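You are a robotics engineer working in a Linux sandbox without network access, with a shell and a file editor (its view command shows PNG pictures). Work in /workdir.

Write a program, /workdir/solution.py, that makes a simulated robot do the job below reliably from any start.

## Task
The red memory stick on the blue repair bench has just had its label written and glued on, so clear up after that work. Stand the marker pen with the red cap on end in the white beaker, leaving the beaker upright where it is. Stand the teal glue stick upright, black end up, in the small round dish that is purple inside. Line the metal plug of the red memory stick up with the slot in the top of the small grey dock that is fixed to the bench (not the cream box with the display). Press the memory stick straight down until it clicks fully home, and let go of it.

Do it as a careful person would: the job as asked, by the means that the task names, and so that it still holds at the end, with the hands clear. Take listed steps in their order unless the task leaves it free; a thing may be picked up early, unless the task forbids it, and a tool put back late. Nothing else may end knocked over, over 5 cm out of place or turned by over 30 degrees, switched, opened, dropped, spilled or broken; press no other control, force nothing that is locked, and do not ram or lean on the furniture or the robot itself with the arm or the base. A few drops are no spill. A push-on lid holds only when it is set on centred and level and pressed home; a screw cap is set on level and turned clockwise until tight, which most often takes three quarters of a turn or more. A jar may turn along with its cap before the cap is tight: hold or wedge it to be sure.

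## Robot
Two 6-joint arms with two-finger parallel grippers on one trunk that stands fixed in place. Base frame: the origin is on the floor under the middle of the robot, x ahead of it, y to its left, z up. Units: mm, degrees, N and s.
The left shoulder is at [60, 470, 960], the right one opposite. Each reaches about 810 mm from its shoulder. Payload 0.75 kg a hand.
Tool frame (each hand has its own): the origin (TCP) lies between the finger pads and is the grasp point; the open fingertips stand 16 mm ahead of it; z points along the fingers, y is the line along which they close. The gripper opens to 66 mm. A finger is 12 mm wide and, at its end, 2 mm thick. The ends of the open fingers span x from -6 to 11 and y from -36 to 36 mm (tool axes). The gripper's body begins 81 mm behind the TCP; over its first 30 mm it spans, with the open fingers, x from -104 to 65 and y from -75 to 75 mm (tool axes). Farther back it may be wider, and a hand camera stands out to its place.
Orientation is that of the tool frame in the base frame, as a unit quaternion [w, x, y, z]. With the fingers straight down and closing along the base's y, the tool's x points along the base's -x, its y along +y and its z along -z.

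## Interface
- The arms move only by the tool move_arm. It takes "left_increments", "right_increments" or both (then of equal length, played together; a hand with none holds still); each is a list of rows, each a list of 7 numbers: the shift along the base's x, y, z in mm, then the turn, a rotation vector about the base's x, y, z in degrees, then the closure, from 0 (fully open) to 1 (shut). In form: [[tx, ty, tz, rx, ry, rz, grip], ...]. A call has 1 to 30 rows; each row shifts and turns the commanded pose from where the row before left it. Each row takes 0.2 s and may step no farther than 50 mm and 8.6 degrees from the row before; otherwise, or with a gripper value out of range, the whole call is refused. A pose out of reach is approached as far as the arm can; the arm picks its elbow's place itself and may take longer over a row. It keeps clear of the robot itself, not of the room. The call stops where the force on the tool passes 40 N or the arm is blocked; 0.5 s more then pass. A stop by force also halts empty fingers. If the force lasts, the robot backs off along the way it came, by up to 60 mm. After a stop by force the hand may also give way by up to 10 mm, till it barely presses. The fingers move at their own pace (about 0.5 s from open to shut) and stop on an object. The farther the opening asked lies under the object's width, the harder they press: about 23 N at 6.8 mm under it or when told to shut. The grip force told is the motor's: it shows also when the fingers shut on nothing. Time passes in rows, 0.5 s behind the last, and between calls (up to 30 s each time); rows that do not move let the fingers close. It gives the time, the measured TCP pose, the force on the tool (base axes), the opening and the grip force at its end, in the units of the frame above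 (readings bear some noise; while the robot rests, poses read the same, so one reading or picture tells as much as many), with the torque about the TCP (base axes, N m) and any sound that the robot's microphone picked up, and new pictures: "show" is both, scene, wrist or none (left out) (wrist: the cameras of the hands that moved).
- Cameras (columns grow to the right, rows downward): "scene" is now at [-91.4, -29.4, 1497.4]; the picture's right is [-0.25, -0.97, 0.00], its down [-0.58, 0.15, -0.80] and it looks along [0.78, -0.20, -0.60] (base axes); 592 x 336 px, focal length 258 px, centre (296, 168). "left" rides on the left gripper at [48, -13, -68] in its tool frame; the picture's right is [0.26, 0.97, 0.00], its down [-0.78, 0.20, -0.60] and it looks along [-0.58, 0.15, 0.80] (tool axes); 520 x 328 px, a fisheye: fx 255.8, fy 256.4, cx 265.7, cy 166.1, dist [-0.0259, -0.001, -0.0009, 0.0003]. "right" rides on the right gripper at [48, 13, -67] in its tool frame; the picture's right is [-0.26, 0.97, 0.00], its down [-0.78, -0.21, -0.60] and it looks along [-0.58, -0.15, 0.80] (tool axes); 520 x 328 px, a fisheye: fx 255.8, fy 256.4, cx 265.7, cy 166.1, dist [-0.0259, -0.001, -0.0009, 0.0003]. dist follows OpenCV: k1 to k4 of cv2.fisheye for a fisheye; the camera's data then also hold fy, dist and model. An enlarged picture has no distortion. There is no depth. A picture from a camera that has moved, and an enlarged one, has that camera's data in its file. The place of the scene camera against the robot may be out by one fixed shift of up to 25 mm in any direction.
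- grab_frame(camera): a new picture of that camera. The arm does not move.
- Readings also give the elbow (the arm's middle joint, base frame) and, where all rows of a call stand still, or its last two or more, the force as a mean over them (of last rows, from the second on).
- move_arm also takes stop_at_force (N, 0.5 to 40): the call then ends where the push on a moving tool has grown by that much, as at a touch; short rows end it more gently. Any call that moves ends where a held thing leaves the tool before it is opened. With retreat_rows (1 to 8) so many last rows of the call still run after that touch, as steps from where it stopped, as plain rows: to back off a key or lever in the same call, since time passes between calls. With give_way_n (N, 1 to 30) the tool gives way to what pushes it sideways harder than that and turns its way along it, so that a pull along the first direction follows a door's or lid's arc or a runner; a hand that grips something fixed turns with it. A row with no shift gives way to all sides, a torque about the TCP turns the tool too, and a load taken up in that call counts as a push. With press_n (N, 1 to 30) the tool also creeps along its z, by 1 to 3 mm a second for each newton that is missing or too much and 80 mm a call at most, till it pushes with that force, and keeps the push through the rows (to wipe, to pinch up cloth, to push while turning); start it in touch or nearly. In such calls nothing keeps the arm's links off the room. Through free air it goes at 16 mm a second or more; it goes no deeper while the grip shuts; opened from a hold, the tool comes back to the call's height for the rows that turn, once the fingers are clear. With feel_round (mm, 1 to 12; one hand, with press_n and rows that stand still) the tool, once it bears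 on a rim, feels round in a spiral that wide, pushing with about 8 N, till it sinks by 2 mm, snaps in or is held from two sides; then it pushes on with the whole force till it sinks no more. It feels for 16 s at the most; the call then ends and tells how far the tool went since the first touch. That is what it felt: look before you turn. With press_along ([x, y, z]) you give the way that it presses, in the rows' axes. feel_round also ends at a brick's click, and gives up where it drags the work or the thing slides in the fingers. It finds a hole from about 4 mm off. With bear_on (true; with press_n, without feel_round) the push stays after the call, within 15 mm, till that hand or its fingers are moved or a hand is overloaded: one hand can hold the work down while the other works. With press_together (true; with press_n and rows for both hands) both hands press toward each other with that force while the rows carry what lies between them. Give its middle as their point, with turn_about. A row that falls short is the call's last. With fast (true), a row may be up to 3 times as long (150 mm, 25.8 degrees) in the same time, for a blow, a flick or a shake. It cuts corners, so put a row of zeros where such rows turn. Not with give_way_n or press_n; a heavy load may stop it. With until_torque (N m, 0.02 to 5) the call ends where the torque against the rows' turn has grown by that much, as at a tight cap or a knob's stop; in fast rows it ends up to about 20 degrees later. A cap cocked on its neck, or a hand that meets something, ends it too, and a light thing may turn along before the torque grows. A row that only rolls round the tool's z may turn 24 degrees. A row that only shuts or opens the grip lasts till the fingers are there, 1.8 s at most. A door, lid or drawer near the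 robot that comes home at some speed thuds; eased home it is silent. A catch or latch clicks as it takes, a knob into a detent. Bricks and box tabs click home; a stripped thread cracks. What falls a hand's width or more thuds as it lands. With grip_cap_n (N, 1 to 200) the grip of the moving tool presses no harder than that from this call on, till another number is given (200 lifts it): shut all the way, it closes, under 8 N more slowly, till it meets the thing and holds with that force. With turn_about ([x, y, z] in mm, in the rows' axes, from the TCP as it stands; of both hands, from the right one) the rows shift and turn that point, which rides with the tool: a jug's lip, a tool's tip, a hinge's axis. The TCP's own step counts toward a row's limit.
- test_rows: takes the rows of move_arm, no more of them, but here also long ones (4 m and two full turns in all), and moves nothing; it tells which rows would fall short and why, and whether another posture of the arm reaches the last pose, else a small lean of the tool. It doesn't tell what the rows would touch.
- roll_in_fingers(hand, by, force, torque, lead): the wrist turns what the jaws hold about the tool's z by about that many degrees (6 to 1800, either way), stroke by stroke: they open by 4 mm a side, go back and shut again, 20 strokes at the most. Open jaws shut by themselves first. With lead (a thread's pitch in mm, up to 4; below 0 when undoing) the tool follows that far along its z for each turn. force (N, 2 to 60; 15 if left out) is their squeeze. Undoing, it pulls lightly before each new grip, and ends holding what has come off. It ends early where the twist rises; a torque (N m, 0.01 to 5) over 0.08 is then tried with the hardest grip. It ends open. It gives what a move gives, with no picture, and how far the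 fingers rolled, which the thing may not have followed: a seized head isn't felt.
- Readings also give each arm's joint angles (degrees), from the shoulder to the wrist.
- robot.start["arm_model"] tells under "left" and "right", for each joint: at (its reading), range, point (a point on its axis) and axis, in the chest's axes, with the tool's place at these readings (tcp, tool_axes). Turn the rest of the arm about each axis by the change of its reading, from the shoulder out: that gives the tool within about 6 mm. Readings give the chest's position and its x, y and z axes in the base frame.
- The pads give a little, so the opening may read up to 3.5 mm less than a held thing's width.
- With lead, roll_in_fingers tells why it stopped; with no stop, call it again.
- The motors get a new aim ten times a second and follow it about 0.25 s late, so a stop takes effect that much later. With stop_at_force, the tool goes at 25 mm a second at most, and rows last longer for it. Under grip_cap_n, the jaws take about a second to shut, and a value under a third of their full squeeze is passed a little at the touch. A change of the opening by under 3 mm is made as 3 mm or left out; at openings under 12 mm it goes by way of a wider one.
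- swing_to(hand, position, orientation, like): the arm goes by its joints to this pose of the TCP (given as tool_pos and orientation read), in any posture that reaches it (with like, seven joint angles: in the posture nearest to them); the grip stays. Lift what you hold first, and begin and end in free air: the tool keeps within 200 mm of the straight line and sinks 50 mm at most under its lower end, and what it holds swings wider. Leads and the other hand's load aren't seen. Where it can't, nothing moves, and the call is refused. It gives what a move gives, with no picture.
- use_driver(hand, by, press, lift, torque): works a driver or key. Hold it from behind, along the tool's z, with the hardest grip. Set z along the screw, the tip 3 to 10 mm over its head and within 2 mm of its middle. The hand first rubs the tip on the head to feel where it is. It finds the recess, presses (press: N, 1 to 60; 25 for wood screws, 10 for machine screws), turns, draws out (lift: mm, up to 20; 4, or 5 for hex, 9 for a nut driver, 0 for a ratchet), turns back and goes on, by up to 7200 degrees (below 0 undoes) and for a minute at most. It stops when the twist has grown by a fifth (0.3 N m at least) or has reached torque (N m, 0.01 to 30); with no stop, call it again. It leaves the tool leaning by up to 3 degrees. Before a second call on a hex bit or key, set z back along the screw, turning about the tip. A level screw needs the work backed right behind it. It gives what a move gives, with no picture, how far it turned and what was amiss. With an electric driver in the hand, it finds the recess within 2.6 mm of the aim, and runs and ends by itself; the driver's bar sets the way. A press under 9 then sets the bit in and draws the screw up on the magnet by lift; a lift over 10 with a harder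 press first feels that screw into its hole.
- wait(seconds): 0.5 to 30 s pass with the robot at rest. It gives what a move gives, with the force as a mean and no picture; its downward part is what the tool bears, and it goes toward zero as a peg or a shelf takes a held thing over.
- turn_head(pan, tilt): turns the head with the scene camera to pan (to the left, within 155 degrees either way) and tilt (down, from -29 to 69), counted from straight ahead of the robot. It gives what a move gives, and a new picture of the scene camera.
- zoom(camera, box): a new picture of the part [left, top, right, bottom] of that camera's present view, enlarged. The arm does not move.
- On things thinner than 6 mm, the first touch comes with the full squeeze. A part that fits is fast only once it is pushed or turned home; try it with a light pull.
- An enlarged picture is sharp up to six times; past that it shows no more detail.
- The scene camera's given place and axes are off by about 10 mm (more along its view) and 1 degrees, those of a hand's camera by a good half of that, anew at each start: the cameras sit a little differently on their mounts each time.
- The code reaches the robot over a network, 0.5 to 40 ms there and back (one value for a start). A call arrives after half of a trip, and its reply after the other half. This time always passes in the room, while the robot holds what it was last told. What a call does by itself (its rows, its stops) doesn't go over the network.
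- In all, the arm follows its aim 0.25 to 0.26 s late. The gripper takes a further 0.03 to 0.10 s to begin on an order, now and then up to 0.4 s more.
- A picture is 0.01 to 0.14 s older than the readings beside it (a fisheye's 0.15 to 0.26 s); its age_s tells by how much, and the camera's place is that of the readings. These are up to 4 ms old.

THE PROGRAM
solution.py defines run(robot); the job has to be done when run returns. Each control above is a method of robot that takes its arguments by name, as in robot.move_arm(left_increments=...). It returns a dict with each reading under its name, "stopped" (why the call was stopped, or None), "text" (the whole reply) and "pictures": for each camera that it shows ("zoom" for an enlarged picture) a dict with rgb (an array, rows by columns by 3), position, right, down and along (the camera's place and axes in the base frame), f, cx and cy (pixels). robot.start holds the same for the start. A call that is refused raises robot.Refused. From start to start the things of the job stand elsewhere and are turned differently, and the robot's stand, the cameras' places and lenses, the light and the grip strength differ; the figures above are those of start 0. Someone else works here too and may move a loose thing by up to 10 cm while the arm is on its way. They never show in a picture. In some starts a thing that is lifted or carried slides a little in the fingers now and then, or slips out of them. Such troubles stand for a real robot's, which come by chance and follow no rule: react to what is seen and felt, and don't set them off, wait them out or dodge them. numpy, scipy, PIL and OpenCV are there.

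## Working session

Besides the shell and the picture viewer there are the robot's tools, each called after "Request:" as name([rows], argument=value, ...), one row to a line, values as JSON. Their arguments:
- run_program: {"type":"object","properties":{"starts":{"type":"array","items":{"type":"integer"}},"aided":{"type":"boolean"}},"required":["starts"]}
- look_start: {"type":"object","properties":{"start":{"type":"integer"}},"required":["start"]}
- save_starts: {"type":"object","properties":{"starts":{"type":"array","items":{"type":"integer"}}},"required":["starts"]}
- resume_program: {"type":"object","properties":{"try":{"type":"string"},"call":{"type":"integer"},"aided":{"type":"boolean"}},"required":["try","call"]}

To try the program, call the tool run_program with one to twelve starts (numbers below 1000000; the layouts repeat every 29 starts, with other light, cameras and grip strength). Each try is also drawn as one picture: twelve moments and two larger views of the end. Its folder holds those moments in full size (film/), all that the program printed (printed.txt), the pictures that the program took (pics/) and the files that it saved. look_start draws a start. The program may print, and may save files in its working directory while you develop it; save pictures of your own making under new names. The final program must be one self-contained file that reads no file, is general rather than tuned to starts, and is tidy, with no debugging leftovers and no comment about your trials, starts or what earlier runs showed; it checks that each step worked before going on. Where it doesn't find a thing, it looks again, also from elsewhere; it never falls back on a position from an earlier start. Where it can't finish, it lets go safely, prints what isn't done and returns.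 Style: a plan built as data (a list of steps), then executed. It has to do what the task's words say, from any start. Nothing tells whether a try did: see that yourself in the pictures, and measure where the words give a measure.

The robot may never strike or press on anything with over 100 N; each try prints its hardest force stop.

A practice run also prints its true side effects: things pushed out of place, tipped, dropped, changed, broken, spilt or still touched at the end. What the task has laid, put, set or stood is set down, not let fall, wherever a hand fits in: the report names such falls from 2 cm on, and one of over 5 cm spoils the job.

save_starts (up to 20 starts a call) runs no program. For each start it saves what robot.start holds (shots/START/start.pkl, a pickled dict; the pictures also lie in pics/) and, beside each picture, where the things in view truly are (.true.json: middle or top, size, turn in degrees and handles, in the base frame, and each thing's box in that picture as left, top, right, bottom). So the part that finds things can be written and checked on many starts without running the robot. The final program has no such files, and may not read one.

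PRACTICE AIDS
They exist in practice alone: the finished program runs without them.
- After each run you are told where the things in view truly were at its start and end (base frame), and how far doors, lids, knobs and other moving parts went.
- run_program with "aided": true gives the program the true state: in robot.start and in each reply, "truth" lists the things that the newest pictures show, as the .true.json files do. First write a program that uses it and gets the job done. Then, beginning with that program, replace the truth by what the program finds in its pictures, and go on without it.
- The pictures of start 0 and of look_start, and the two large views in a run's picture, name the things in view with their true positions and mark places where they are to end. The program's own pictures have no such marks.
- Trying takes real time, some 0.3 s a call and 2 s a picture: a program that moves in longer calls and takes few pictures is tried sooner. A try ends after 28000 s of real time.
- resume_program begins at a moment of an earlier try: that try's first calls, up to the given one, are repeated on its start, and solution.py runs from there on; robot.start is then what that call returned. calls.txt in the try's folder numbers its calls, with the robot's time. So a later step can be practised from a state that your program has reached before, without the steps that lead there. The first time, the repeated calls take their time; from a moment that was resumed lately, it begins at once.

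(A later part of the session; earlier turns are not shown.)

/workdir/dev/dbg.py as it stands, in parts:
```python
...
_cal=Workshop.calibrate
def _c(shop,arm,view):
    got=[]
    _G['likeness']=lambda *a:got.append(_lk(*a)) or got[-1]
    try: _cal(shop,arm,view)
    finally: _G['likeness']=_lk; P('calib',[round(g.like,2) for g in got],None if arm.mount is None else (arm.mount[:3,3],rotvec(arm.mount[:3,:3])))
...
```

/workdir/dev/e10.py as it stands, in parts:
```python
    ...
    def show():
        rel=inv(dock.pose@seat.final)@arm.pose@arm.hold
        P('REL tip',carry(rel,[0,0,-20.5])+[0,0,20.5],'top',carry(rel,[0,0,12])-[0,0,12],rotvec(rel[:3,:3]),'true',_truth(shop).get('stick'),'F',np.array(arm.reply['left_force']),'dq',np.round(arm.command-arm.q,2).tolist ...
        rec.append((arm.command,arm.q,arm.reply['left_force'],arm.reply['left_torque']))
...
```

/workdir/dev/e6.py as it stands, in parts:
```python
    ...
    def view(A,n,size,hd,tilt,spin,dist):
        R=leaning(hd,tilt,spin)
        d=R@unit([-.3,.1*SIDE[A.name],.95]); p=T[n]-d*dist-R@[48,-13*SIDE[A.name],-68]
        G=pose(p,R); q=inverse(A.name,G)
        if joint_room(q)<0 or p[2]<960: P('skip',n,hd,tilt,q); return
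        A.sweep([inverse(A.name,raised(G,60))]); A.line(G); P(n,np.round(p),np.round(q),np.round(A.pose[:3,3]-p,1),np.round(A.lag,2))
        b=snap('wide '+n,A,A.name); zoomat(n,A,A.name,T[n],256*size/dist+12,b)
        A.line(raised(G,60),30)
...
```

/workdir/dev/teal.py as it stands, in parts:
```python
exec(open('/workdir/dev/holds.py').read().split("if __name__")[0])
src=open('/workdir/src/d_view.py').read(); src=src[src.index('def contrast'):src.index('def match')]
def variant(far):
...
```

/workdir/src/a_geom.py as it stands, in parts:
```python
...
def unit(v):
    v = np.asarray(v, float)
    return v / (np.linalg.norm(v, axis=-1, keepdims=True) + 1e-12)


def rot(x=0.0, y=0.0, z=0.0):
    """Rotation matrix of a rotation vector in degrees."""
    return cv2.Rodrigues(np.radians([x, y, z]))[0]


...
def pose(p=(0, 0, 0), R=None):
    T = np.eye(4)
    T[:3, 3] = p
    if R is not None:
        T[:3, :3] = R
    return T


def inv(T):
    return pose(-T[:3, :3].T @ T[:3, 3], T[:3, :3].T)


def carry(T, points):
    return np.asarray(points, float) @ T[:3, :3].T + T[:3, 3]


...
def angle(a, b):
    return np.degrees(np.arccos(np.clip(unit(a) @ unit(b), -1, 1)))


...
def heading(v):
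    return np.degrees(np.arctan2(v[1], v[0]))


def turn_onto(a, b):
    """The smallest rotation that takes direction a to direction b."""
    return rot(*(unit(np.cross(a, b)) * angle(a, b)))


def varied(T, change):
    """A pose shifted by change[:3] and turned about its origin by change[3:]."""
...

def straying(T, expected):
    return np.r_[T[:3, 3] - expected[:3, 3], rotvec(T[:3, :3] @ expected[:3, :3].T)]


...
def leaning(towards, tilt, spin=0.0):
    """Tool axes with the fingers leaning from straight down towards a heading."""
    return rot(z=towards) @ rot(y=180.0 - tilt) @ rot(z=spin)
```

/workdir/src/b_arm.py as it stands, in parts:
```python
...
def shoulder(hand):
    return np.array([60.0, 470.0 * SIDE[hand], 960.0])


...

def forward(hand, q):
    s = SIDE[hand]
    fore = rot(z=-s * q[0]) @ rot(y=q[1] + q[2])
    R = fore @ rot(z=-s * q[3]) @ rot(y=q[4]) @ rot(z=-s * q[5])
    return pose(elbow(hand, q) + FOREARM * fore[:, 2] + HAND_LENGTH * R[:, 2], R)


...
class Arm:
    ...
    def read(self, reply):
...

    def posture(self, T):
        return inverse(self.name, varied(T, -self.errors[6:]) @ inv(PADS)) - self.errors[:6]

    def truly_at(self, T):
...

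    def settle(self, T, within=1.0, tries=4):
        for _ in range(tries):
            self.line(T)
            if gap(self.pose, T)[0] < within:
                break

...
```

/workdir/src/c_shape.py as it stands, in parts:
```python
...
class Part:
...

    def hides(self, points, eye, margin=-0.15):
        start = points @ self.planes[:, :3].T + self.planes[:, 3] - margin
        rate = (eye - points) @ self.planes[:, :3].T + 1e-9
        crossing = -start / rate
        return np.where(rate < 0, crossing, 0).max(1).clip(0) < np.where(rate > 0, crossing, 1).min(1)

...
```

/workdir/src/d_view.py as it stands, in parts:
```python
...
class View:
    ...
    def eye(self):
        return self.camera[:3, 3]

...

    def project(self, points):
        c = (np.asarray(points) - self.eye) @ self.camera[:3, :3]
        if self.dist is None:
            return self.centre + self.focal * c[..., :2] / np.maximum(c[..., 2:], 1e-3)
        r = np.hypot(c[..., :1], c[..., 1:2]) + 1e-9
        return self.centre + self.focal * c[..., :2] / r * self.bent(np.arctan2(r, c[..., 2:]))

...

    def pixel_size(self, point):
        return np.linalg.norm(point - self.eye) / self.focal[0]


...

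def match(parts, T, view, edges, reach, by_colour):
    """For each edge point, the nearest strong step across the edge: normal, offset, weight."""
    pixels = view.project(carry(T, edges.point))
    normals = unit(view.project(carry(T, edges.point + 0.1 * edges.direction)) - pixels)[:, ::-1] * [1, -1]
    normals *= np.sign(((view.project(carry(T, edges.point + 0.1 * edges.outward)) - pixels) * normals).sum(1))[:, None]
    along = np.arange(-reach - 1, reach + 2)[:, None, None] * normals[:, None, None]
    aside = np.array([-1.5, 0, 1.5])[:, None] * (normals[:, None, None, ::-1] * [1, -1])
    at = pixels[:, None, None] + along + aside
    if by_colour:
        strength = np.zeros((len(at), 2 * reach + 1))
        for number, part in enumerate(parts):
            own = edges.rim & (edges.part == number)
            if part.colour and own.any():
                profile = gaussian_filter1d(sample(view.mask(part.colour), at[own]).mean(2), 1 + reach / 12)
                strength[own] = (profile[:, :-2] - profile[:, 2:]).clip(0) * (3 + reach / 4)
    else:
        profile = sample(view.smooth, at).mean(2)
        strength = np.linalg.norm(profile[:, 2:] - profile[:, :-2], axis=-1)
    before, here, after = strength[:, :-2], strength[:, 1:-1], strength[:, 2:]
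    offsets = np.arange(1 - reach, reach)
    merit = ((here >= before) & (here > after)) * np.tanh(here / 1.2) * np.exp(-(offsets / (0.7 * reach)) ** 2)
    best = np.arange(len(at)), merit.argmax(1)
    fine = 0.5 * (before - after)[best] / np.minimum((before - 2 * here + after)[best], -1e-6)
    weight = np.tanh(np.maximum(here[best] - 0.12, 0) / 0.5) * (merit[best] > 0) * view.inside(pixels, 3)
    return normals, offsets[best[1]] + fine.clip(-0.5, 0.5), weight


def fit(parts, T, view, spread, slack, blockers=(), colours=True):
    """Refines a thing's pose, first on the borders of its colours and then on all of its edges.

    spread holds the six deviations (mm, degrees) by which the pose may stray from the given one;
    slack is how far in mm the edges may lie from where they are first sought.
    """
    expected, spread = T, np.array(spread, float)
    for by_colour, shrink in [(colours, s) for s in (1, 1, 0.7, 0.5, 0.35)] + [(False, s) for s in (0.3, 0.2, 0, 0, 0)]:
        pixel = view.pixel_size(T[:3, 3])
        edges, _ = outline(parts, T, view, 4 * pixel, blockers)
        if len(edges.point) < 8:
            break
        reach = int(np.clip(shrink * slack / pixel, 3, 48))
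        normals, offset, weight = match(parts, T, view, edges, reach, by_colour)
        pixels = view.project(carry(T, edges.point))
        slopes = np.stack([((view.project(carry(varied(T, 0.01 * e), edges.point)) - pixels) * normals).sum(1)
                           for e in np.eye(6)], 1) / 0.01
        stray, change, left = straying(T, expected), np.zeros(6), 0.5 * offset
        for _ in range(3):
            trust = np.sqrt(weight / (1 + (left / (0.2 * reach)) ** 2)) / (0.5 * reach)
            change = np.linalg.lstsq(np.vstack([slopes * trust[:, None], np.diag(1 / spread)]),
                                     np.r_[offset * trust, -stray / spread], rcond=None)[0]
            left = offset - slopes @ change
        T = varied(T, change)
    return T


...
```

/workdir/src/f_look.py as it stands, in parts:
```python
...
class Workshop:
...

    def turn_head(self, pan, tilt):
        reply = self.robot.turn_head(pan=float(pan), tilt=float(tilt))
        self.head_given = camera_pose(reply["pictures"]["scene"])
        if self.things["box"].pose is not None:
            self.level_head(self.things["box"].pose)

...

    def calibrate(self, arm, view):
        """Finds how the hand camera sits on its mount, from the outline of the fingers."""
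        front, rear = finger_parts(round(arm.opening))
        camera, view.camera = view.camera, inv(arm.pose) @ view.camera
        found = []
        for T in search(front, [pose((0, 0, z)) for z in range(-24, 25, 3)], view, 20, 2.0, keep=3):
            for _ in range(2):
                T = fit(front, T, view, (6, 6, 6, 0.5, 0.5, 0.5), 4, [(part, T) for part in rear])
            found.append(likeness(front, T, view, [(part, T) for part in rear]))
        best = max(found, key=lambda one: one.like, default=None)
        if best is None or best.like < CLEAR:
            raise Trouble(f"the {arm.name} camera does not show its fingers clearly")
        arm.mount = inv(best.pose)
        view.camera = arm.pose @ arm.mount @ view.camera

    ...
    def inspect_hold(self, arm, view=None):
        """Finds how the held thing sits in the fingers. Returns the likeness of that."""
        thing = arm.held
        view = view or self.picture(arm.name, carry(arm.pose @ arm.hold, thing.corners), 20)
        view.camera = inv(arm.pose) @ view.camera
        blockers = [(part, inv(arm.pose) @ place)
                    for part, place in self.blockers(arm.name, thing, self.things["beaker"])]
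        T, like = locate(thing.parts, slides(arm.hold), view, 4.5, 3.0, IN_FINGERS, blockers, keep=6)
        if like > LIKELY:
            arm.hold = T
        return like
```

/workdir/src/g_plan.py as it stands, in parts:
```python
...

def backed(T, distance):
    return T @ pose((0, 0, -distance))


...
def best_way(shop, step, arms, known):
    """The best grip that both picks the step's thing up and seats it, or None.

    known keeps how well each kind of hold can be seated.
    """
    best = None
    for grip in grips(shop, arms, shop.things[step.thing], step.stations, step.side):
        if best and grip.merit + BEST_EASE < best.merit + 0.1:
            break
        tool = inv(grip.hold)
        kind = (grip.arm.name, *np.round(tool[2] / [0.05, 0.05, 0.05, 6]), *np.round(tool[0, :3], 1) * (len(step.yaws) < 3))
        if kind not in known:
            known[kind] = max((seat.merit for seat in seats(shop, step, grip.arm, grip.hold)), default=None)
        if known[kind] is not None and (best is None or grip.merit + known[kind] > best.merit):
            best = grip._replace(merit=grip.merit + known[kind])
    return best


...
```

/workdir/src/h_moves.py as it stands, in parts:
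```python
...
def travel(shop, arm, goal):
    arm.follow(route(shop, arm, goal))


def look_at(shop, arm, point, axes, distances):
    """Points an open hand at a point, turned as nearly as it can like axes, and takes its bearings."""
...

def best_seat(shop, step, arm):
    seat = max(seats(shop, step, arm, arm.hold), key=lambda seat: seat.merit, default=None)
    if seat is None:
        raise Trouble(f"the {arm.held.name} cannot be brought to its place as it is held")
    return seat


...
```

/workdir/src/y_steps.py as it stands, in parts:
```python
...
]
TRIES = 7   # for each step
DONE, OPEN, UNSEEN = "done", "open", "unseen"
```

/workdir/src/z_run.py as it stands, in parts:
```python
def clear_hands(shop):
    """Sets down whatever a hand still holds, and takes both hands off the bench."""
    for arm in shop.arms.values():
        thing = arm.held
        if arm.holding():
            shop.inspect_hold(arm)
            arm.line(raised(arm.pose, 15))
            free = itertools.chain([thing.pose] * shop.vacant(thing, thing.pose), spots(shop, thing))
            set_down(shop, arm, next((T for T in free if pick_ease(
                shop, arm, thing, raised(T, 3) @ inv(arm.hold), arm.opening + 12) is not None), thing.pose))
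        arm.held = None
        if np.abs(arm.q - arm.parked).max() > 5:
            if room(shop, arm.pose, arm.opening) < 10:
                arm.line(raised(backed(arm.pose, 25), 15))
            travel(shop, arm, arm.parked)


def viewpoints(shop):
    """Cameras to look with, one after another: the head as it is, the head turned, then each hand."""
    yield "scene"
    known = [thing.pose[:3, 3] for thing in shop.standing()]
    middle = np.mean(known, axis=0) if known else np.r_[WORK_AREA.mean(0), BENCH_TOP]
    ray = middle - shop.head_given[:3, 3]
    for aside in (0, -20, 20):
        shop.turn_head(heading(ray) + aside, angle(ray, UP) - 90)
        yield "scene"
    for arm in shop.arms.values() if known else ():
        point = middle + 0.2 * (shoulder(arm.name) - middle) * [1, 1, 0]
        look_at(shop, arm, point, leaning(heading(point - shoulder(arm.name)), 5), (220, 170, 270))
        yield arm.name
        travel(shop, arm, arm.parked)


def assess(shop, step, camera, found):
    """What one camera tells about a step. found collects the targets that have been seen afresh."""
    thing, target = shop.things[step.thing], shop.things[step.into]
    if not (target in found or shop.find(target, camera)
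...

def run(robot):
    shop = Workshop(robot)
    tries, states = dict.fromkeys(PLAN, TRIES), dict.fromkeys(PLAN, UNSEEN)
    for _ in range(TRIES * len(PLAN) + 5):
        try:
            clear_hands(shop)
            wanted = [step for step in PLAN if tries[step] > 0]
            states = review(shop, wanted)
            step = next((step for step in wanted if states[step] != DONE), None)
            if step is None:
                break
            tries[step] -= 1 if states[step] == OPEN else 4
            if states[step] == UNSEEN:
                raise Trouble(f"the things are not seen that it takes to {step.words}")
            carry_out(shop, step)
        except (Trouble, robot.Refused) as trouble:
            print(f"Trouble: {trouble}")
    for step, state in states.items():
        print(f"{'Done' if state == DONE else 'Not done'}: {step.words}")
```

```bash
cd /workdir; python3 - <<'E'
def sub(f,a,b):
    s=open(f).read(); assert s.count(a)==1,(f,a,s.count(a)); open(f,'w').write(s.replace(a,b))
sub('src/a_geom.py','''def turn_onto(a, b):
    """The smallest rotation that takes direction a to direction b."""
    return rot(*(unit(np.cross(a, b)) * angle(a, b)))


''','')
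sub('src/a_geom.py','''def straying(T, expected):
''','''def straying(T, expected):
    """The change that varies the expected pose into T."""
''')
sub('src/a_geom.py','''def carry(T, points):
''','''def carry(T, points):
    """Points given in the frame of a pose, brought into the frame that the pose is given in."""
''')
sub('src/b_arm.py','''def forward(hand, q):
''','''def forward(hand, q):
    """The tool pose for joint angles."""
''')
sub('src/b_arm.py','''    def posture(self, T):
''','''    def posture(self, T):
        """The joint readings at which the tool is truly in a pose."""
''')
sub('src/b_arm.py','''    def settle(self, T, within=1.0, tries=4):
''','''    def settle(self, T, within, tries=2):
        """Moves to a pose, and once more while the soft joints leave the tool too far off."""
''')
sub('src/c_shape.py','''    def hides(self, points, eye, margin=-0.15):
''','''    def hides(self, points, eye, margin=-0.15):
        """For each point, whether the part lies between it and the eye."""
''')
sub('src/d_view.py','''    def project(self, points):
''','''    def project(self, points):
        """The pixels at which points show."""
''')
sub('src/d_view.py','''    def pixel_size(self, point):
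''','''    def pixel_size(self, point):
        """How many mm a pixel spans at a point."""
''')
sub('src/d_view.py','''    for by_colour, shrink in [(colours, s) for s in (1, 1, 0.7, 0.5, 0.35)] + [(False, s) for s in (0.3, 0.2, 0, 0, 0)]:
''','''    for number, shrink in enumerate((1, 1, 0.7, 0.5, 0.35, 0.3, 0.2, 0, 0, 0)):
''')
sub('src/d_view.py','''match(parts, T, view, edges, reach, by_colour)
        pixels''','''match(parts, T, view, edges, reach, colours and number < 5)
        pixels''')
sub('src/f_look.py','''        camera, view.camera = view.camera, inv(arm.pose) @ view.camera
''','''        view.camera = inv(arm.pose) @ view.camera
''')
sub('src/f_look.py','''    def calibrate(self, arm, view):''','''    @staticmethod
    def calibrate(arm, view):''')
sub('src/f_look.py','''    def turn_head(self, pan, tilt):
''','''    def turn_head(self, pan, tilt):
        """Turns the scene camera, and levels it again on the box."""
''')
sub('src/g_plan.py','''        kind = (grip.arm.name, *np.round(tool[2] / [0.05, 0.05, 0.05, 6]), *np.round(tool[0, :3], 1) * (len(step.yaws) < 3))
''','''        twist = np.round(tool[0, :3], 1) * (len(step.yaws) < 3)
        kind = (grip.arm.name, *np.round(tool[2] / [0.05, 0.05, 0.05, 6]), *twist)
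''')
sub('src/g_plan.py','''def backed(T, distance):
''','''def backed(T, distance):
    """A tool pose drawn back along the fingers."""
''')
sub('src/h_moves.py','''def best_seat(shop, step, arm):
''','''def best_seat(shop, step, arm):
    """The best way to stand the thing in the step's target, as it is held now."""
''')
import re
for f in ('src/h_moves.py','src/i_plug.py'):
    s=open(f).read(); s,n=re.subn(r'(arm\.settle\(.*), 2\)',r'\1)',s); open(f,'w').write(s); print(n)
sub('src/z_run.py','''def clear_hands(shop):''','''# ----------------------------------------------------------------- running


def clear_hands(shop):''')
sub('src/z_run.py','''        look_at(shop, arm, point, leaning(heading(point - shoulder(arm.name)), 5), (220, 170, 270))
        yield arm.name
        travel(shop, arm, arm.parked)
''','''        try:
            look_at(shop, arm, point, leaning(heading(point - shoulder(arm.name)), 5), (220, 170, 270))
        except Trouble as trouble:
            print(f"Trouble: {trouble}")
        else:
            yield arm.name
        clear_hands(shop)
''')
sub('src/z_run.py','''def run(robot):
''','''def run(robot):
    """Works through the plan, and tells at the end what is done and what is not."""
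''')
sub('src/z_run.py','''tries[step] -= 1 if states[step] == OPEN else 4''','''tries[step] -= 1 if states[step] == OPEN else SEARCH_TRIES''')
sub('src/y_steps.py','''TRIES = 7   # for each step
''','''TRIES = 7          # for each step
SEARCH_TRIES = 4   # how many of them a search uses up that finds nothing from any viewpoint
''')
sub('dev/dbg.py','''def _c(shop,arm,view):''','''def _c(shop,arm,view):
    _cal0=lambda shop,arm,view:_cal(arm,view)''')
sub('dev/dbg.py','try: _cal(shop,arm,view)','try: _cal0(shop,arm,view)')
E
grep -n "settle(" src/*.py; dev/mk.sh; awk 'length>120{print FILENAME": "FNR": "length}' src/*.py; cat src/z_run.py | sed -n 1,125p
```

```text
6
1
src/b_arm.py:178:    def settle(self, T, within, tries=2):
src/h_moves.py:45:    arm.settle(backed(thing.pose @ inv(grip.hold), 0.4 * APPROACH), 1.5)
src/h_moves.py:49:    arm.settle(thing.pose @ inv(grip.hold), 1.0)
src/h_moves.py:75:        arm.settle(T @ inv(hold), 2.0)
src/h_moves.py:118:    arm.settle(target.pose @ seat.entry @ inv(arm.hold), 2.5)
src/h_moves.py:119:    arm.settle(target.pose @ seat.final @ inv(arm.hold), 2.0)
src/h_moves.py:128:    arm.settle(target.pose @ seat.entry @ inv(arm.hold), 2.5)
src/i_plug.py:45:            arm.settle(raised(home, height) @ inv(arm.hold), height / 10)
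# ----------------------------------------------------------------- running


def clear_hands(shop):
    """Sets down whatever a hand still holds, and takes both hands off the bench."""
    for arm in shop.arms.values():
        thing = arm.held
        if arm.holding():
            shop.inspect_hold(arm)
            arm.line(raised(arm.pose, 15))
            free = itertools.chain([thing.pose] * shop.vacant(thing, thing.pose), spots(shop, thing))
            set_down(shop, arm, next((T for T in free if pick_ease(
                shop, arm, thing, raised(T, 3) @ inv(arm.hold), arm.opening + 12) is not None), thing.pose))
        arm.held = None
        if np.abs(arm.q - arm.parked).max() > 5:
            if room(shop, arm.pose, arm.opening) < 10:
                arm.line(raised(backed(arm.pose, 25), 15))
            travel(shop, arm, arm.parked)


def viewpoints(shop):
    """Cameras to look with, one after another: the head as it is, the head turned, then each hand."""
    yield "scene"
    known = [thing.pose[:3, 3] for thing in shop.standing()]
    middle = np.mean(known, axis=0) if known else np.r_[WORK_AREA.mean(0), BENCH_TOP]
    ray = middle - shop.head_given[:3, 3]
    for aside in (0, -20, 20):
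        shop.turn_head(heading(ray) + aside, angle(ray, UP) - 90)
        yield "scene"
    for arm in shop.arms.values() if known else ():
        point = middle + 0.2 * (shoulder(arm.name) - middle) * [1, 1, 0]
        try:
            look_at(shop, arm, point, leaning(heading(point - shoulder(arm.name)), 5), (220, 170, 270))
        except Trouble as trouble:
            print(f"Trouble: {trouble}")
        else:
            yield arm.name
        clear_hands(shop)


def assess(shop, step, camera, found):
    """What one camera tells about a step. found collects the targets that have been seen afresh."""
    thing, target = shop.things[step.thing], shop.things[step.into]
    if not (target in found or shop.find(target, camera)
            or not thing.inside and shop.find(thing, camera) and shop.find(target, camera)):
        return UNSEEN
    found.add(target)
    thing.inside = target if thing.pose is not None and step.check(shop, thing, target, camera) else None
    if thing.inside:
        return DONE if thing.clicked == step.clicks else OPEN
    return OPEN if shop.find(thing, camera) else UNSEEN


def review(shop, wanted):
    """Looks at the whole job afresh, from elsewhere too while one of the wanted steps is unseen."""
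    states, found = dict.fromkeys(PLAN, UNSEEN), set()
    for camera in viewpoints(shop):
        states.update({step: assess(shop, step, camera, found) for step in PLAN if states[step] == UNSEEN})
        if all(states[step] != UNSEEN for step in wanted):
            break
    clear_hands(shop)
    return states


def examine(shop, thing):
    """Tells with the nearer hand's camera how a thing has come to lie, where that is in doubt."""
    point, rests = thing.pose[:3, 3], list(shop.lookalikes(thing, thing.pose))
    if len(rests) > 1:
        arm = min(shop.arms.values(), key=lambda arm: np.linalg.norm(point - shoulder(arm.name)))
        look_at(shop, arm, point, leaning(heading(point - shoulder(arm.name)), 10), (130, 170, 220))
        thing.pose = max(rests, key=lambda rest: shop.confirm(thing, arm.name, rest, 16.0, NEAR_BENCH)[1])
        clear_hands(shop)


def carry_out(shop, step):
    """Does one step. Where its thing lies awkwardly, it is first set down in a better place."""
    thing = shop.things[step.thing]
    shop.map_bench()
    if thing.tried:
        examine(shop, thing)
    grip = best_way(shop, step, shop.arms.values(), {})
    if not thing.inside and (grip is None or grip.merit < FAIR_MERIT):
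        way, spot = better_place(shop, step)
        if way:
            thing.tried.append(way)
            look_over(shop, way, thing)
            pick(shop, way, thing)
            set_down(shop, way.arm, spot)
            thing.tried.clear()
            clear_hands(shop)
            shop.find(thing)
            grip = best_way(shop, step, shop.arms.values(), {})
    if grip is None:
        raise Trouble(f"no hand can take the {thing.name} so as to {step.words}")
    try:
        look_over(shop, grip, thing)
        grip = best_way(shop, step, [grip.arm], {}) or grip
    finally:
        thing.tried.append(grip)
    pick(shop, grip, thing)
    step.place(shop, step, grip.arm)


def run(robot):
    """Works through the plan, and tells at the end what is done and what is not."""
    shop = Workshop(robot)
    tries, states = dict.fromkeys(PLAN, TRIES), dict.fromkeys(PLAN, UNSEEN)
    for _ in range(TRIES * len(PLAN) + 5):
        try:
            clear_hands(shop)
            wanted = [step for step in PLAN if tries[step] > 0]
            states = review(shop, wanted)
            step = next((step for step in wanted if states[step] != DONE), None)
            if step is None:
                break
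            tries[step] -= 1 if states[step] == OPEN else SEARCH_TRIES
            if states[step] == UNSEEN:
                raise Trouble(f"the things are not seen that it takes to {step.words}")
            carry_out(shop, step)
        except (Trouble, robot.Refused) as trouble:
            print(f"Trouble: {trouble}")
    for step, state in states.items():
        print(f"{'Done' if state == DONE else 'Not done'}: {step.words}")
```

```bash
cd /workdir; ls; wc -l src/*.py solution.py; cat dev/mk.sh; cat dev/sum.sh
```

```text
dev
mont.py
pics
runs
shots
solution.py
src
start0
   105 src/a_geom.py
   198 src/b_arm.py
    84 src/c_shape.py
   217 src/d_view.py
   105 src/e_things.py
   277 src/f_look.py
   199 src/g_plan.py
   131 src/h_moves.py
    61 src/i_plug.py
    35 src/x_check.py
    30 src/y_steps.py
   123 src/z_run.py
  1565 solution.py
  3130 total
#!/bin/bash
cat /workdir/src/*.py "$@" > /workdir/solution.py
#!/bin/bash
for d in /workdir/runs/$1*; do echo "== $(basename $d) $(grep END $d/log.txt) $(grep -c '^carry_out' $d/log.txt) rounds, $(grep -c 'better_place' $d/log.txt) reloc"; grep -E "TROUBLE|TEXT|Error|cpu [1-9][0-9]" $d/log.txt | grep -v "END\|heard: snap" | cut -c1-170; grep -v "^Trouble" $d/printed.txt | grep -v "^Done"; done
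```

```bash
cd /workdir; cat src/a_geom.py src/b_arm.py src/c_shape.py
```

```text
"""Clears up after labelling a memory stick: pen into the beaker, glue stick into the dish, stick into its dock.

Things are found by fitting their shapes to the pictures: with the scene camera first, then with the camera
of the hand that works on them. The steps are listed in PLAN. The whole job is looked over before each step,
and the first step that is not seen to be done is carried out, so whatever slips or is moved is dealt with.

Units are mm, degrees and N. A pose is a 4 x 4 matrix, in the base frame unless something else is said.
"""
import heapq
import itertools
import re
from collections import namedtuple
from functools import lru_cache

import cv2
import numpy as np
from scipy.ndimage import gaussian_filter1d
from scipy.spatial import ConvexHull
from scipy.spatial.transform import Rotation

# ---------------------------------------------------------------- geometry

UP = np.array([0.0, 0.0, 1.0])


def unit(v):
    v = np.asarray(v, float)
    return v / (np.linalg.norm(v, axis=-1, keepdims=True) + 1e-12)


def rot(x=0.0, y=0.0, z=0.0):
    """Rotation matrix of a rotation vector in degrees."""
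    return cv2.Rodrigues(np.radians([x, y, z]))[0]


def rotvec(R):
    return np.degrees(Rotation.from_matrix(R).as_rotvec())


def pose(p=(0, 0, 0), R=None):
    T = np.eye(4)
    T[:3, 3] = p
    if R is not None:
        T[:3, :3] = R
    return T


def inv(T):
    return pose(-T[:3, :3].T @ T[:3, 3], T[:3, :3].T)


def carry(T, points):
    """Points given in the frame of a pose, brought into the frame that the pose is given in."""
    return np.asarray(points, float) @ T[:3, :3].T + T[:3, 3]


def shifted(T, by):
    return pose(by) @ T


def raised(T, height):
    return shifted(T, UP * height)


def angle(a, b):
    return np.degrees(np.arccos(np.clip(unit(a) @ unit(b), -1, 1)))


def is_upright(T):
    return abs(T[2, 2]) > 0.8


def heading(v):
    return np.degrees(np.arctan2(v[1], v[0]))


def varied(T, change):
    """A pose shifted by change[:3] and turned about its origin by change[3:]."""
    return pose(T[:3, 3] + change[:3], rot(*change[3:]) @ T[:3, :3])


def straying(T, expected):
    """The change that varies the expected pose into T."""
    return np.r_[T[:3, 3] - expected[:3, 3], rotvec(T[:3, :3] @ expected[:3, :3].T)]


def gap(A, B):
    """Distance and angle between two poses."""
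    return np.linalg.norm(A[:3, 3] - B[:3, 3]), np.linalg.norm(rotvec(A[:3, :3] @ B[:3, :3].T))


def close(A, B, distance, turn):
    return np.all(np.less(gap(A, B), (distance, turn)))


def between(A, B, s):
    turn = rotvec(B[:3, :3] @ A[:3, :3].T)
    return pose(A[:3, 3] + s * (B[:3, 3] - A[:3, 3]), rot(*(s * turn)) @ A[:3, :3])


def leaning(towards, tilt, spin=0.0):
    """Tool axes with the fingers leaning from straight down towards a heading."""
    return rot(z=towards) @ rot(y=180.0 - tilt) @ rot(z=spin)


# -------------------------------------------------------------------- arms

SIDE = {"left": 1, "right": -1}
UPPER_ARM, FOREARM, HAND_LENGTH, ARM_OFFSET = 305.9, 300.0, 200.0, 11.2
JOINT_LOW = np.array([-120.0, -95.0, 24.0, -165.0, 9.0, -168.0])
JOINT_HIGH = np.array([120.0, 66.0, 165.0, 165.0, 121.0, 168.0])
PLAY = np.array([0.2, 1.8, 0.6, 0.1, 0.35, 0.1])   # dead band of each joint's friction
STIFFNESS = np.array([4.0, 4.0, 5.0, 1.5, 1.5, 1.5])   # N m for each degree that a joint is short
STRETCHED = 55.0   # elbow angle under which the arm is near the end of its reach
FULL_OPENING = 66.0
PADS = pose((3.0, 0.0, 0.0))   # the middle of the fingertips, against the tool frame of the readings
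# Deviations of what may be wrong with a reading: the six joints' zeros, then a shift and a turn
# of the whole. The first line holds before the hand camera has been used, the second from look to look.
FIRST_DOUBT = np.array([1.2, 0.5, 0.5, 2.2, 2.2, 2.2, 15, 15, 4, 0.3, 0.3, 0.3])
NEW_DOUBT = np.array([0, 0, 0, 0, 0, 0, 1.5, 1.5, 1.5, 0.6, 0.6, 0.6])


class Trouble(Exception):
    """A step did not work out; it may be tried again."""


def shoulder(hand):
    return np.array([60.0, 470.0 * SIDE[hand], 960.0])


def elbow(hand, q):
    link = rot(z=-SIDE[hand] * q[0]) @ rot(y=q[1] + ARM_OFFSET)
    return shoulder(hand) + UPPER_ARM * link[:, 2]


def forward(hand, q):
    """The tool pose for joint angles."""
    s = SIDE[hand]
    fore = rot(z=-s * q[0]) @ rot(y=q[1] + q[2])
    R = fore @ rot(z=-s * q[3]) @ rot(y=q[4]) @ rot(z=-s * q[5])
    return pose(elbow(hand, q) + FOREARM * fore[:, 2] + HAND_LENGTH * R[:, 2], R)


def wrist_height(hand, q):
    return carry(forward(hand, q), [0, 0, -HAND_LENGTH])[2]


def inverse(hand, T):
    """Joint angles for a tool pose, elbow up; the arm is straight where it is too far."""
    s = SIDE[hand]
    w = T[:3, 3] - HAND_LENGTH * T[:3, 2] - shoulder(hand)
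    cosine = (w @ w - UPPER_ARM ** 2 - FOREARM ** 2) / (2 * UPPER_ARM * FOREARM)
    bend = np.arccos(np.clip(cosine, -1, 1))
    lift = np.degrees(np.arctan2(np.hypot(w[0], w[1]), w[2])
                      - np.arctan2(FOREARM * np.sin(bend), UPPER_ARM + FOREARM * np.cos(bend)))
    bend = np.degrees(bend)
    M = (rot(z=heading(w)) @ rot(y=lift + bend)).T @ T[:3, :3]
    return np.array([-s * heading(w), lift - ARM_OFFSET, bend + ARM_OFFSET, -s * heading(M[:, 2]),
                     angle(M[:, 2], UP), -s * heading((-M[2, 0], M[2, 1]))])


def levers(hand, q):
    """How far the tool moves for a degree of each joint."""
    return np.array([forward(hand, q + 0.01 * e)[:3, 3] - forward(hand, q)[:3, 3] for e in np.eye(6)]) / 0.01


def strain(hand, q, force):
    """How far the joint commands must lead for the tool to push with a force."""
    return np.degrees(levers(hand, q)) @ force / 1000 / STIFFNESS


def joint_room(q):
    """Degrees left to the nearest end of a joint's useful range."""
    return min((q - JOINT_LOW).min(), (JOINT_HIGH - q).min())


class Arm:
    """One arm. Its pose is the motors' reading, corrected by what the hand camera has seen."""

    def __init__(self, robot, name):
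        self.robot, self.name = robot, name
        self.errors, self.doubt = np.zeros(12), np.diag(FIRST_DOUBT ** 2)
        self.mount = None                 # correction of the camera's place on the hand
        self.held, self.hold = None, None   # the thing in the fingers and its pose in the tool frame
        self.sounds = []
        self.read(robot.start)
        self.camera = inv(self.measured) @ camera_pose(robot.start["pictures"][name])
        self.parked = np.r_[min(self.q[0], 20.0), self.q[1:]] + [0, -4, 12, 0, -8, 0]   # aside and drawn in
        self.grip = 1.0 - self.opening / FULL_OPENING
        self.command = self.q.copy()
        self.lag = -PLAY / 2   # where each joint comes to rest against its command, moving up

    def read(self, reply):
        w, x, y, z = reply[self.name + "_orientation"]
        self.reply = reply
        self.measured = pose(reply[self.name + "_tool_pos"], Rotation.from_quat([x, y, z, w]).as_matrix())
        self.q = inverse(self.name, self.measured)
        self.opening = reply[self.name + "_opening"]
        for heard in re.findall(r"^heard.*", reply.get("text", ""), re.MULTILINE):
            self.sounds += re.findall(r"snap|click|pop", heard)

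    @property
    def pose(self):
        return self.corrected(self.q)

    @property
    def berth(self):
        """How far the hand keeps off things on its way: farther until its camera has been used."""
        return FAR - 1 if self.mount is None else 22.0

    @property
    def clicked(self):
        """Whether a catch has been heard to take, and not to come undone since."""
        return self.sounds[-1:] in (["snap"], ["click"])

    def holding(self):
        return self.held is not None and 3 < self.opening < self.held.across(self.hold) + 8

    def corrected(self, q, errors=None):
        """The true pose of the tool where the joints read so."""
        errors = self.errors if errors is None else errors
        return varied(forward(self.name, q + errors[:6]) @ PADS, errors[6:])

    def posture(self, T):
        """The joint readings at which the tool is truly in a pose."""
        return inverse(self.name, varied(T, -self.errors[6:]) @ inv(PADS)) - self.errors[:6]

    def truly_at(self, T):
        """Takes in where the tool is seen to be, by a Kalman step on the errors of the readings."""
        self.doubt += np.diag(NEW_DOUBT ** 2)
        slopes = np.array([straying(self.corrected(self.q, self.errors + 0.01 * e), self.pose)
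                           for e in np.eye(12)]).T / 0.01
        gain = self.doubt @ slopes.T @ np.linalg.inv(slopes @ self.doubt @ slopes.T)
        for _ in range(3):
            self.errors += gain @ straying(T, self.pose)
        self.doubt -= gain @ slopes @ self.doubt

    def send(self, commands, **options):
        """Plays joint commands, one to a row, cut up where a row would be too long."""
        rows, last = [], forward(self.name, self.command)
        for q in commands:
            T = forward(self.name, q)
            step = np.r_[T[:3, 3] - last[:3, 3], rotvec(T[:3, :3] @ last[:3, :3].T)]
            n = 1 + int(max(np.linalg.norm(step[:3]) / 48, np.linalg.norm(step[3:]) / 8.4))
            rows += [[*map(float, step / n), float(np.clip(self.grip, 0, 1))]] * n
            last = T
        self.command = np.array(commands[-1])
        for i in range(0, len(rows), 30):
            self.read(self.robot.move_arm(**{self.name + "_increments": rows[i:i + 30]}, **options))
            if self.reply["stopped"]:
                self.command = self.q - np.clip(0, self.lag, self.lag + PLAY)
                raise Trouble(f"the {self.name} arm was {self.reply['stopped']}")

    def follow(self, path, free=True, restarts=3):
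        """Moves through joint postures. In free air it learns how far the joints lag.

        With the elbow stretched, friction alone can read as a force that stops the arm; it then goes on.
        """
        start, at, command, commands = self.q, self.q, self.command, []
        for q in path:
            ahead, back = q - self.lag, q - self.lag - PLAY
            command = np.where(q - at > 0.02, ahead, np.where(q - at < -0.02, back, np.clip(command, back, ahead)))
            commands.append(command)
            at = q
        try:
            self.send(commands + commands[-1:] * 2)
        except Trouble as stop:
            if not (free and restarts and self.q[2] < STRETCHED and "force" in str(stop)):
                raise
            reached = np.abs(np.array(path) - self.q).max(1).argmin()
            return self.follow(path[reached:], free, restarts - 1)
        if free:
            lag, moved = self.q - self.command, np.abs(self.q - start) > 0.06
            self.lag = np.where(moved & (command == ahead), lag,
                                np.where(moved & (command == back), lag - PLAY, np.clip(self.lag, lag - PLAY, lag)))

    def line(self, T, step=12.0, free=True):
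        """Moves the tool straight to a pose."""
        distance, turn = gap(self.pose, T)
        n = 1 + int(max(distance / step, turn / 4))
        self.follow([self.posture(between(self.pose, T, i / n)) for i in range(1, n + 1)], free)

    def settle(self, T, within, tries=2):
        """Moves to a pose, and once more while the soft joints leave the tool too far off."""
        for _ in range(tries):
            self.line(T)
            if gap(self.pose, T)[0] < within:
                break

    def set_opening(self, opening):
        self.grip = 1.0 - opening / FULL_OPENING
        self.send([self.command] * 3)


def by_joints(*postures):
    """The postures along a way that leads evenly through the ones given."""
    path = []
    for a, b in zip(postures, postures[1:]):
        n = 1 + int(np.abs((b - a) / [3, 3, 4, 6, 5, 6]).max())
        path += [a + (b - a) * i / n for i in range(1, n + 1)]
    return path


# ------------------------------------------------------------------ shapes


def block(x, y, z, chamfer=0.0):
    """Corners of a box given by its ranges, with its edges chamfered."""
    corners = np.array(list(itertools.product(x, y, z)), float)
    if not chamfer:
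        return corners
    inward = -np.sign(corners - corners.mean(0)) * chamfer
    return np.vstack([corners + inward * (1 - np.eye(3)[k]) for k in range(3)])


def turned(*profile, sides=32):
    """Corners of a body of revolution about z, from (radius, height) pairs."""
    a = np.arange(sides) * 2 * np.pi / sides
    return np.vstack([np.c_[r * np.cos(a), r * np.sin(a), np.full(sides, z)] for r, z in profile])


def ring(*profile, thick=3.5):
    """Corners of twelve staves that make a hollow wall about z, from its inner (radius, height) pairs."""
    stave = np.array([(r + out, r * side, z) for r, z in profile for out in (0, thick) for side in (-0.29, 0.29)])
    return [stave @ rot(z=a) for a in range(0, 360, 30)]


Edges = namedtuple("Edges", "point direction outward rim part ends share")


class Part:
    """A convex piece of a thing, of one colour."""

    def __init__(self, colour, corners, creases=True):
        self.colour, self.corners = colour, corners
        hull = ConvexHull(corners)
        self.planes = np.unique(hull.equations.round(5), axis=0)
        normals, ends, faces = hull.equations[:, :3], [], []
        for f, (triangle, neighbours) in enumerate(zip(hull.simplices, hull.neighbors)):
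            for k, g in enumerate(neighbours):
                if g > f and normals[f] @ normals[g] < 0.9999:
                    ends.append(np.delete(triangle, k))
                    faces.append(normals[[f, g]])
        self.ends, self.faces = np.array(ends), np.array(faces)
        self.sharp = creases & ((self.faces[:, 0] * self.faces[:, 1]).sum(1) < 0.85)

    def moved(self, T):
        return Part(self.colour, carry(T, self.corners))

    def depth(self, points):
        """Distance of points from the part, never too large; negative inside."""
        return (points @ self.planes[:, :3].T + self.planes[:, 3]).max(-1)

    def hides(self, points, eye, margin=-0.15):
        """For each point, whether the part lies between it and the eye."""
        start = points @ self.planes[:, :3].T + self.planes[:, 3] - margin
        rate = (eye - points) @ self.planes[:, :3].T + 1e-9
        crossing = -start / rate
        return np.where(rate < 0, crossing, 0).max(1).clip(0) < np.where(rate > 0, crossing, 1).min(1)

    def edges(self, eye, spacing, number):
        """Evenly spaced points on the rim and the creases as seen from the eye."""
        a, b = self.corners[self.ends[:, 0]], self.corners[self.ends[:, 1]]
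        front = np.einsum("efk,ek->ef", self.faces, eye - a) > 0
        rim = front[:, 0] != front[:, 1]
        across = np.cross(b - a, unit(eye - a))
        length = np.linalg.norm(across, axis=1) * (rim | self.sharp & front[:, 0]) + 1e-9
        stations = np.arange(spacing / 2, length.sum(), spacing)
        k = np.searchsorted(length.cumsum(), stations)
        share = ((length.cumsum()[k] - stations) / length[k])[:, None]
        outward = unit(across) * np.sign((across * (a - self.corners.mean(0))).sum(1))[:, None]
        return Edges(a[k] + share * (b - a)[k], unit(b - a)[k], outward[k], rim[k],
                     np.full(len(k), number), self.ends[k], share)


def surface(parts, spacing):
    """Points spread over the surfaces of parts."""
    points = []
    for part in parts:
        for a, b, c in part.corners[ConvexHull(part.corners).simplices]:
            n = 1 + int(np.linalg.norm([a - b, b - c, c - a], axis=1).max() / spacing)
            points += [a + (b - a) * i / n + (c - a) * j / n for i in range(n + 1) for j in range(n + 1 - i)]
    corners = np.vstack([part.corners for part in parts])
    _, first = np.unique(np.round(np.array(points) / spacing), axis=0, return_index=True)
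    return np.vstack([corners, np.array(points)[first]])
```

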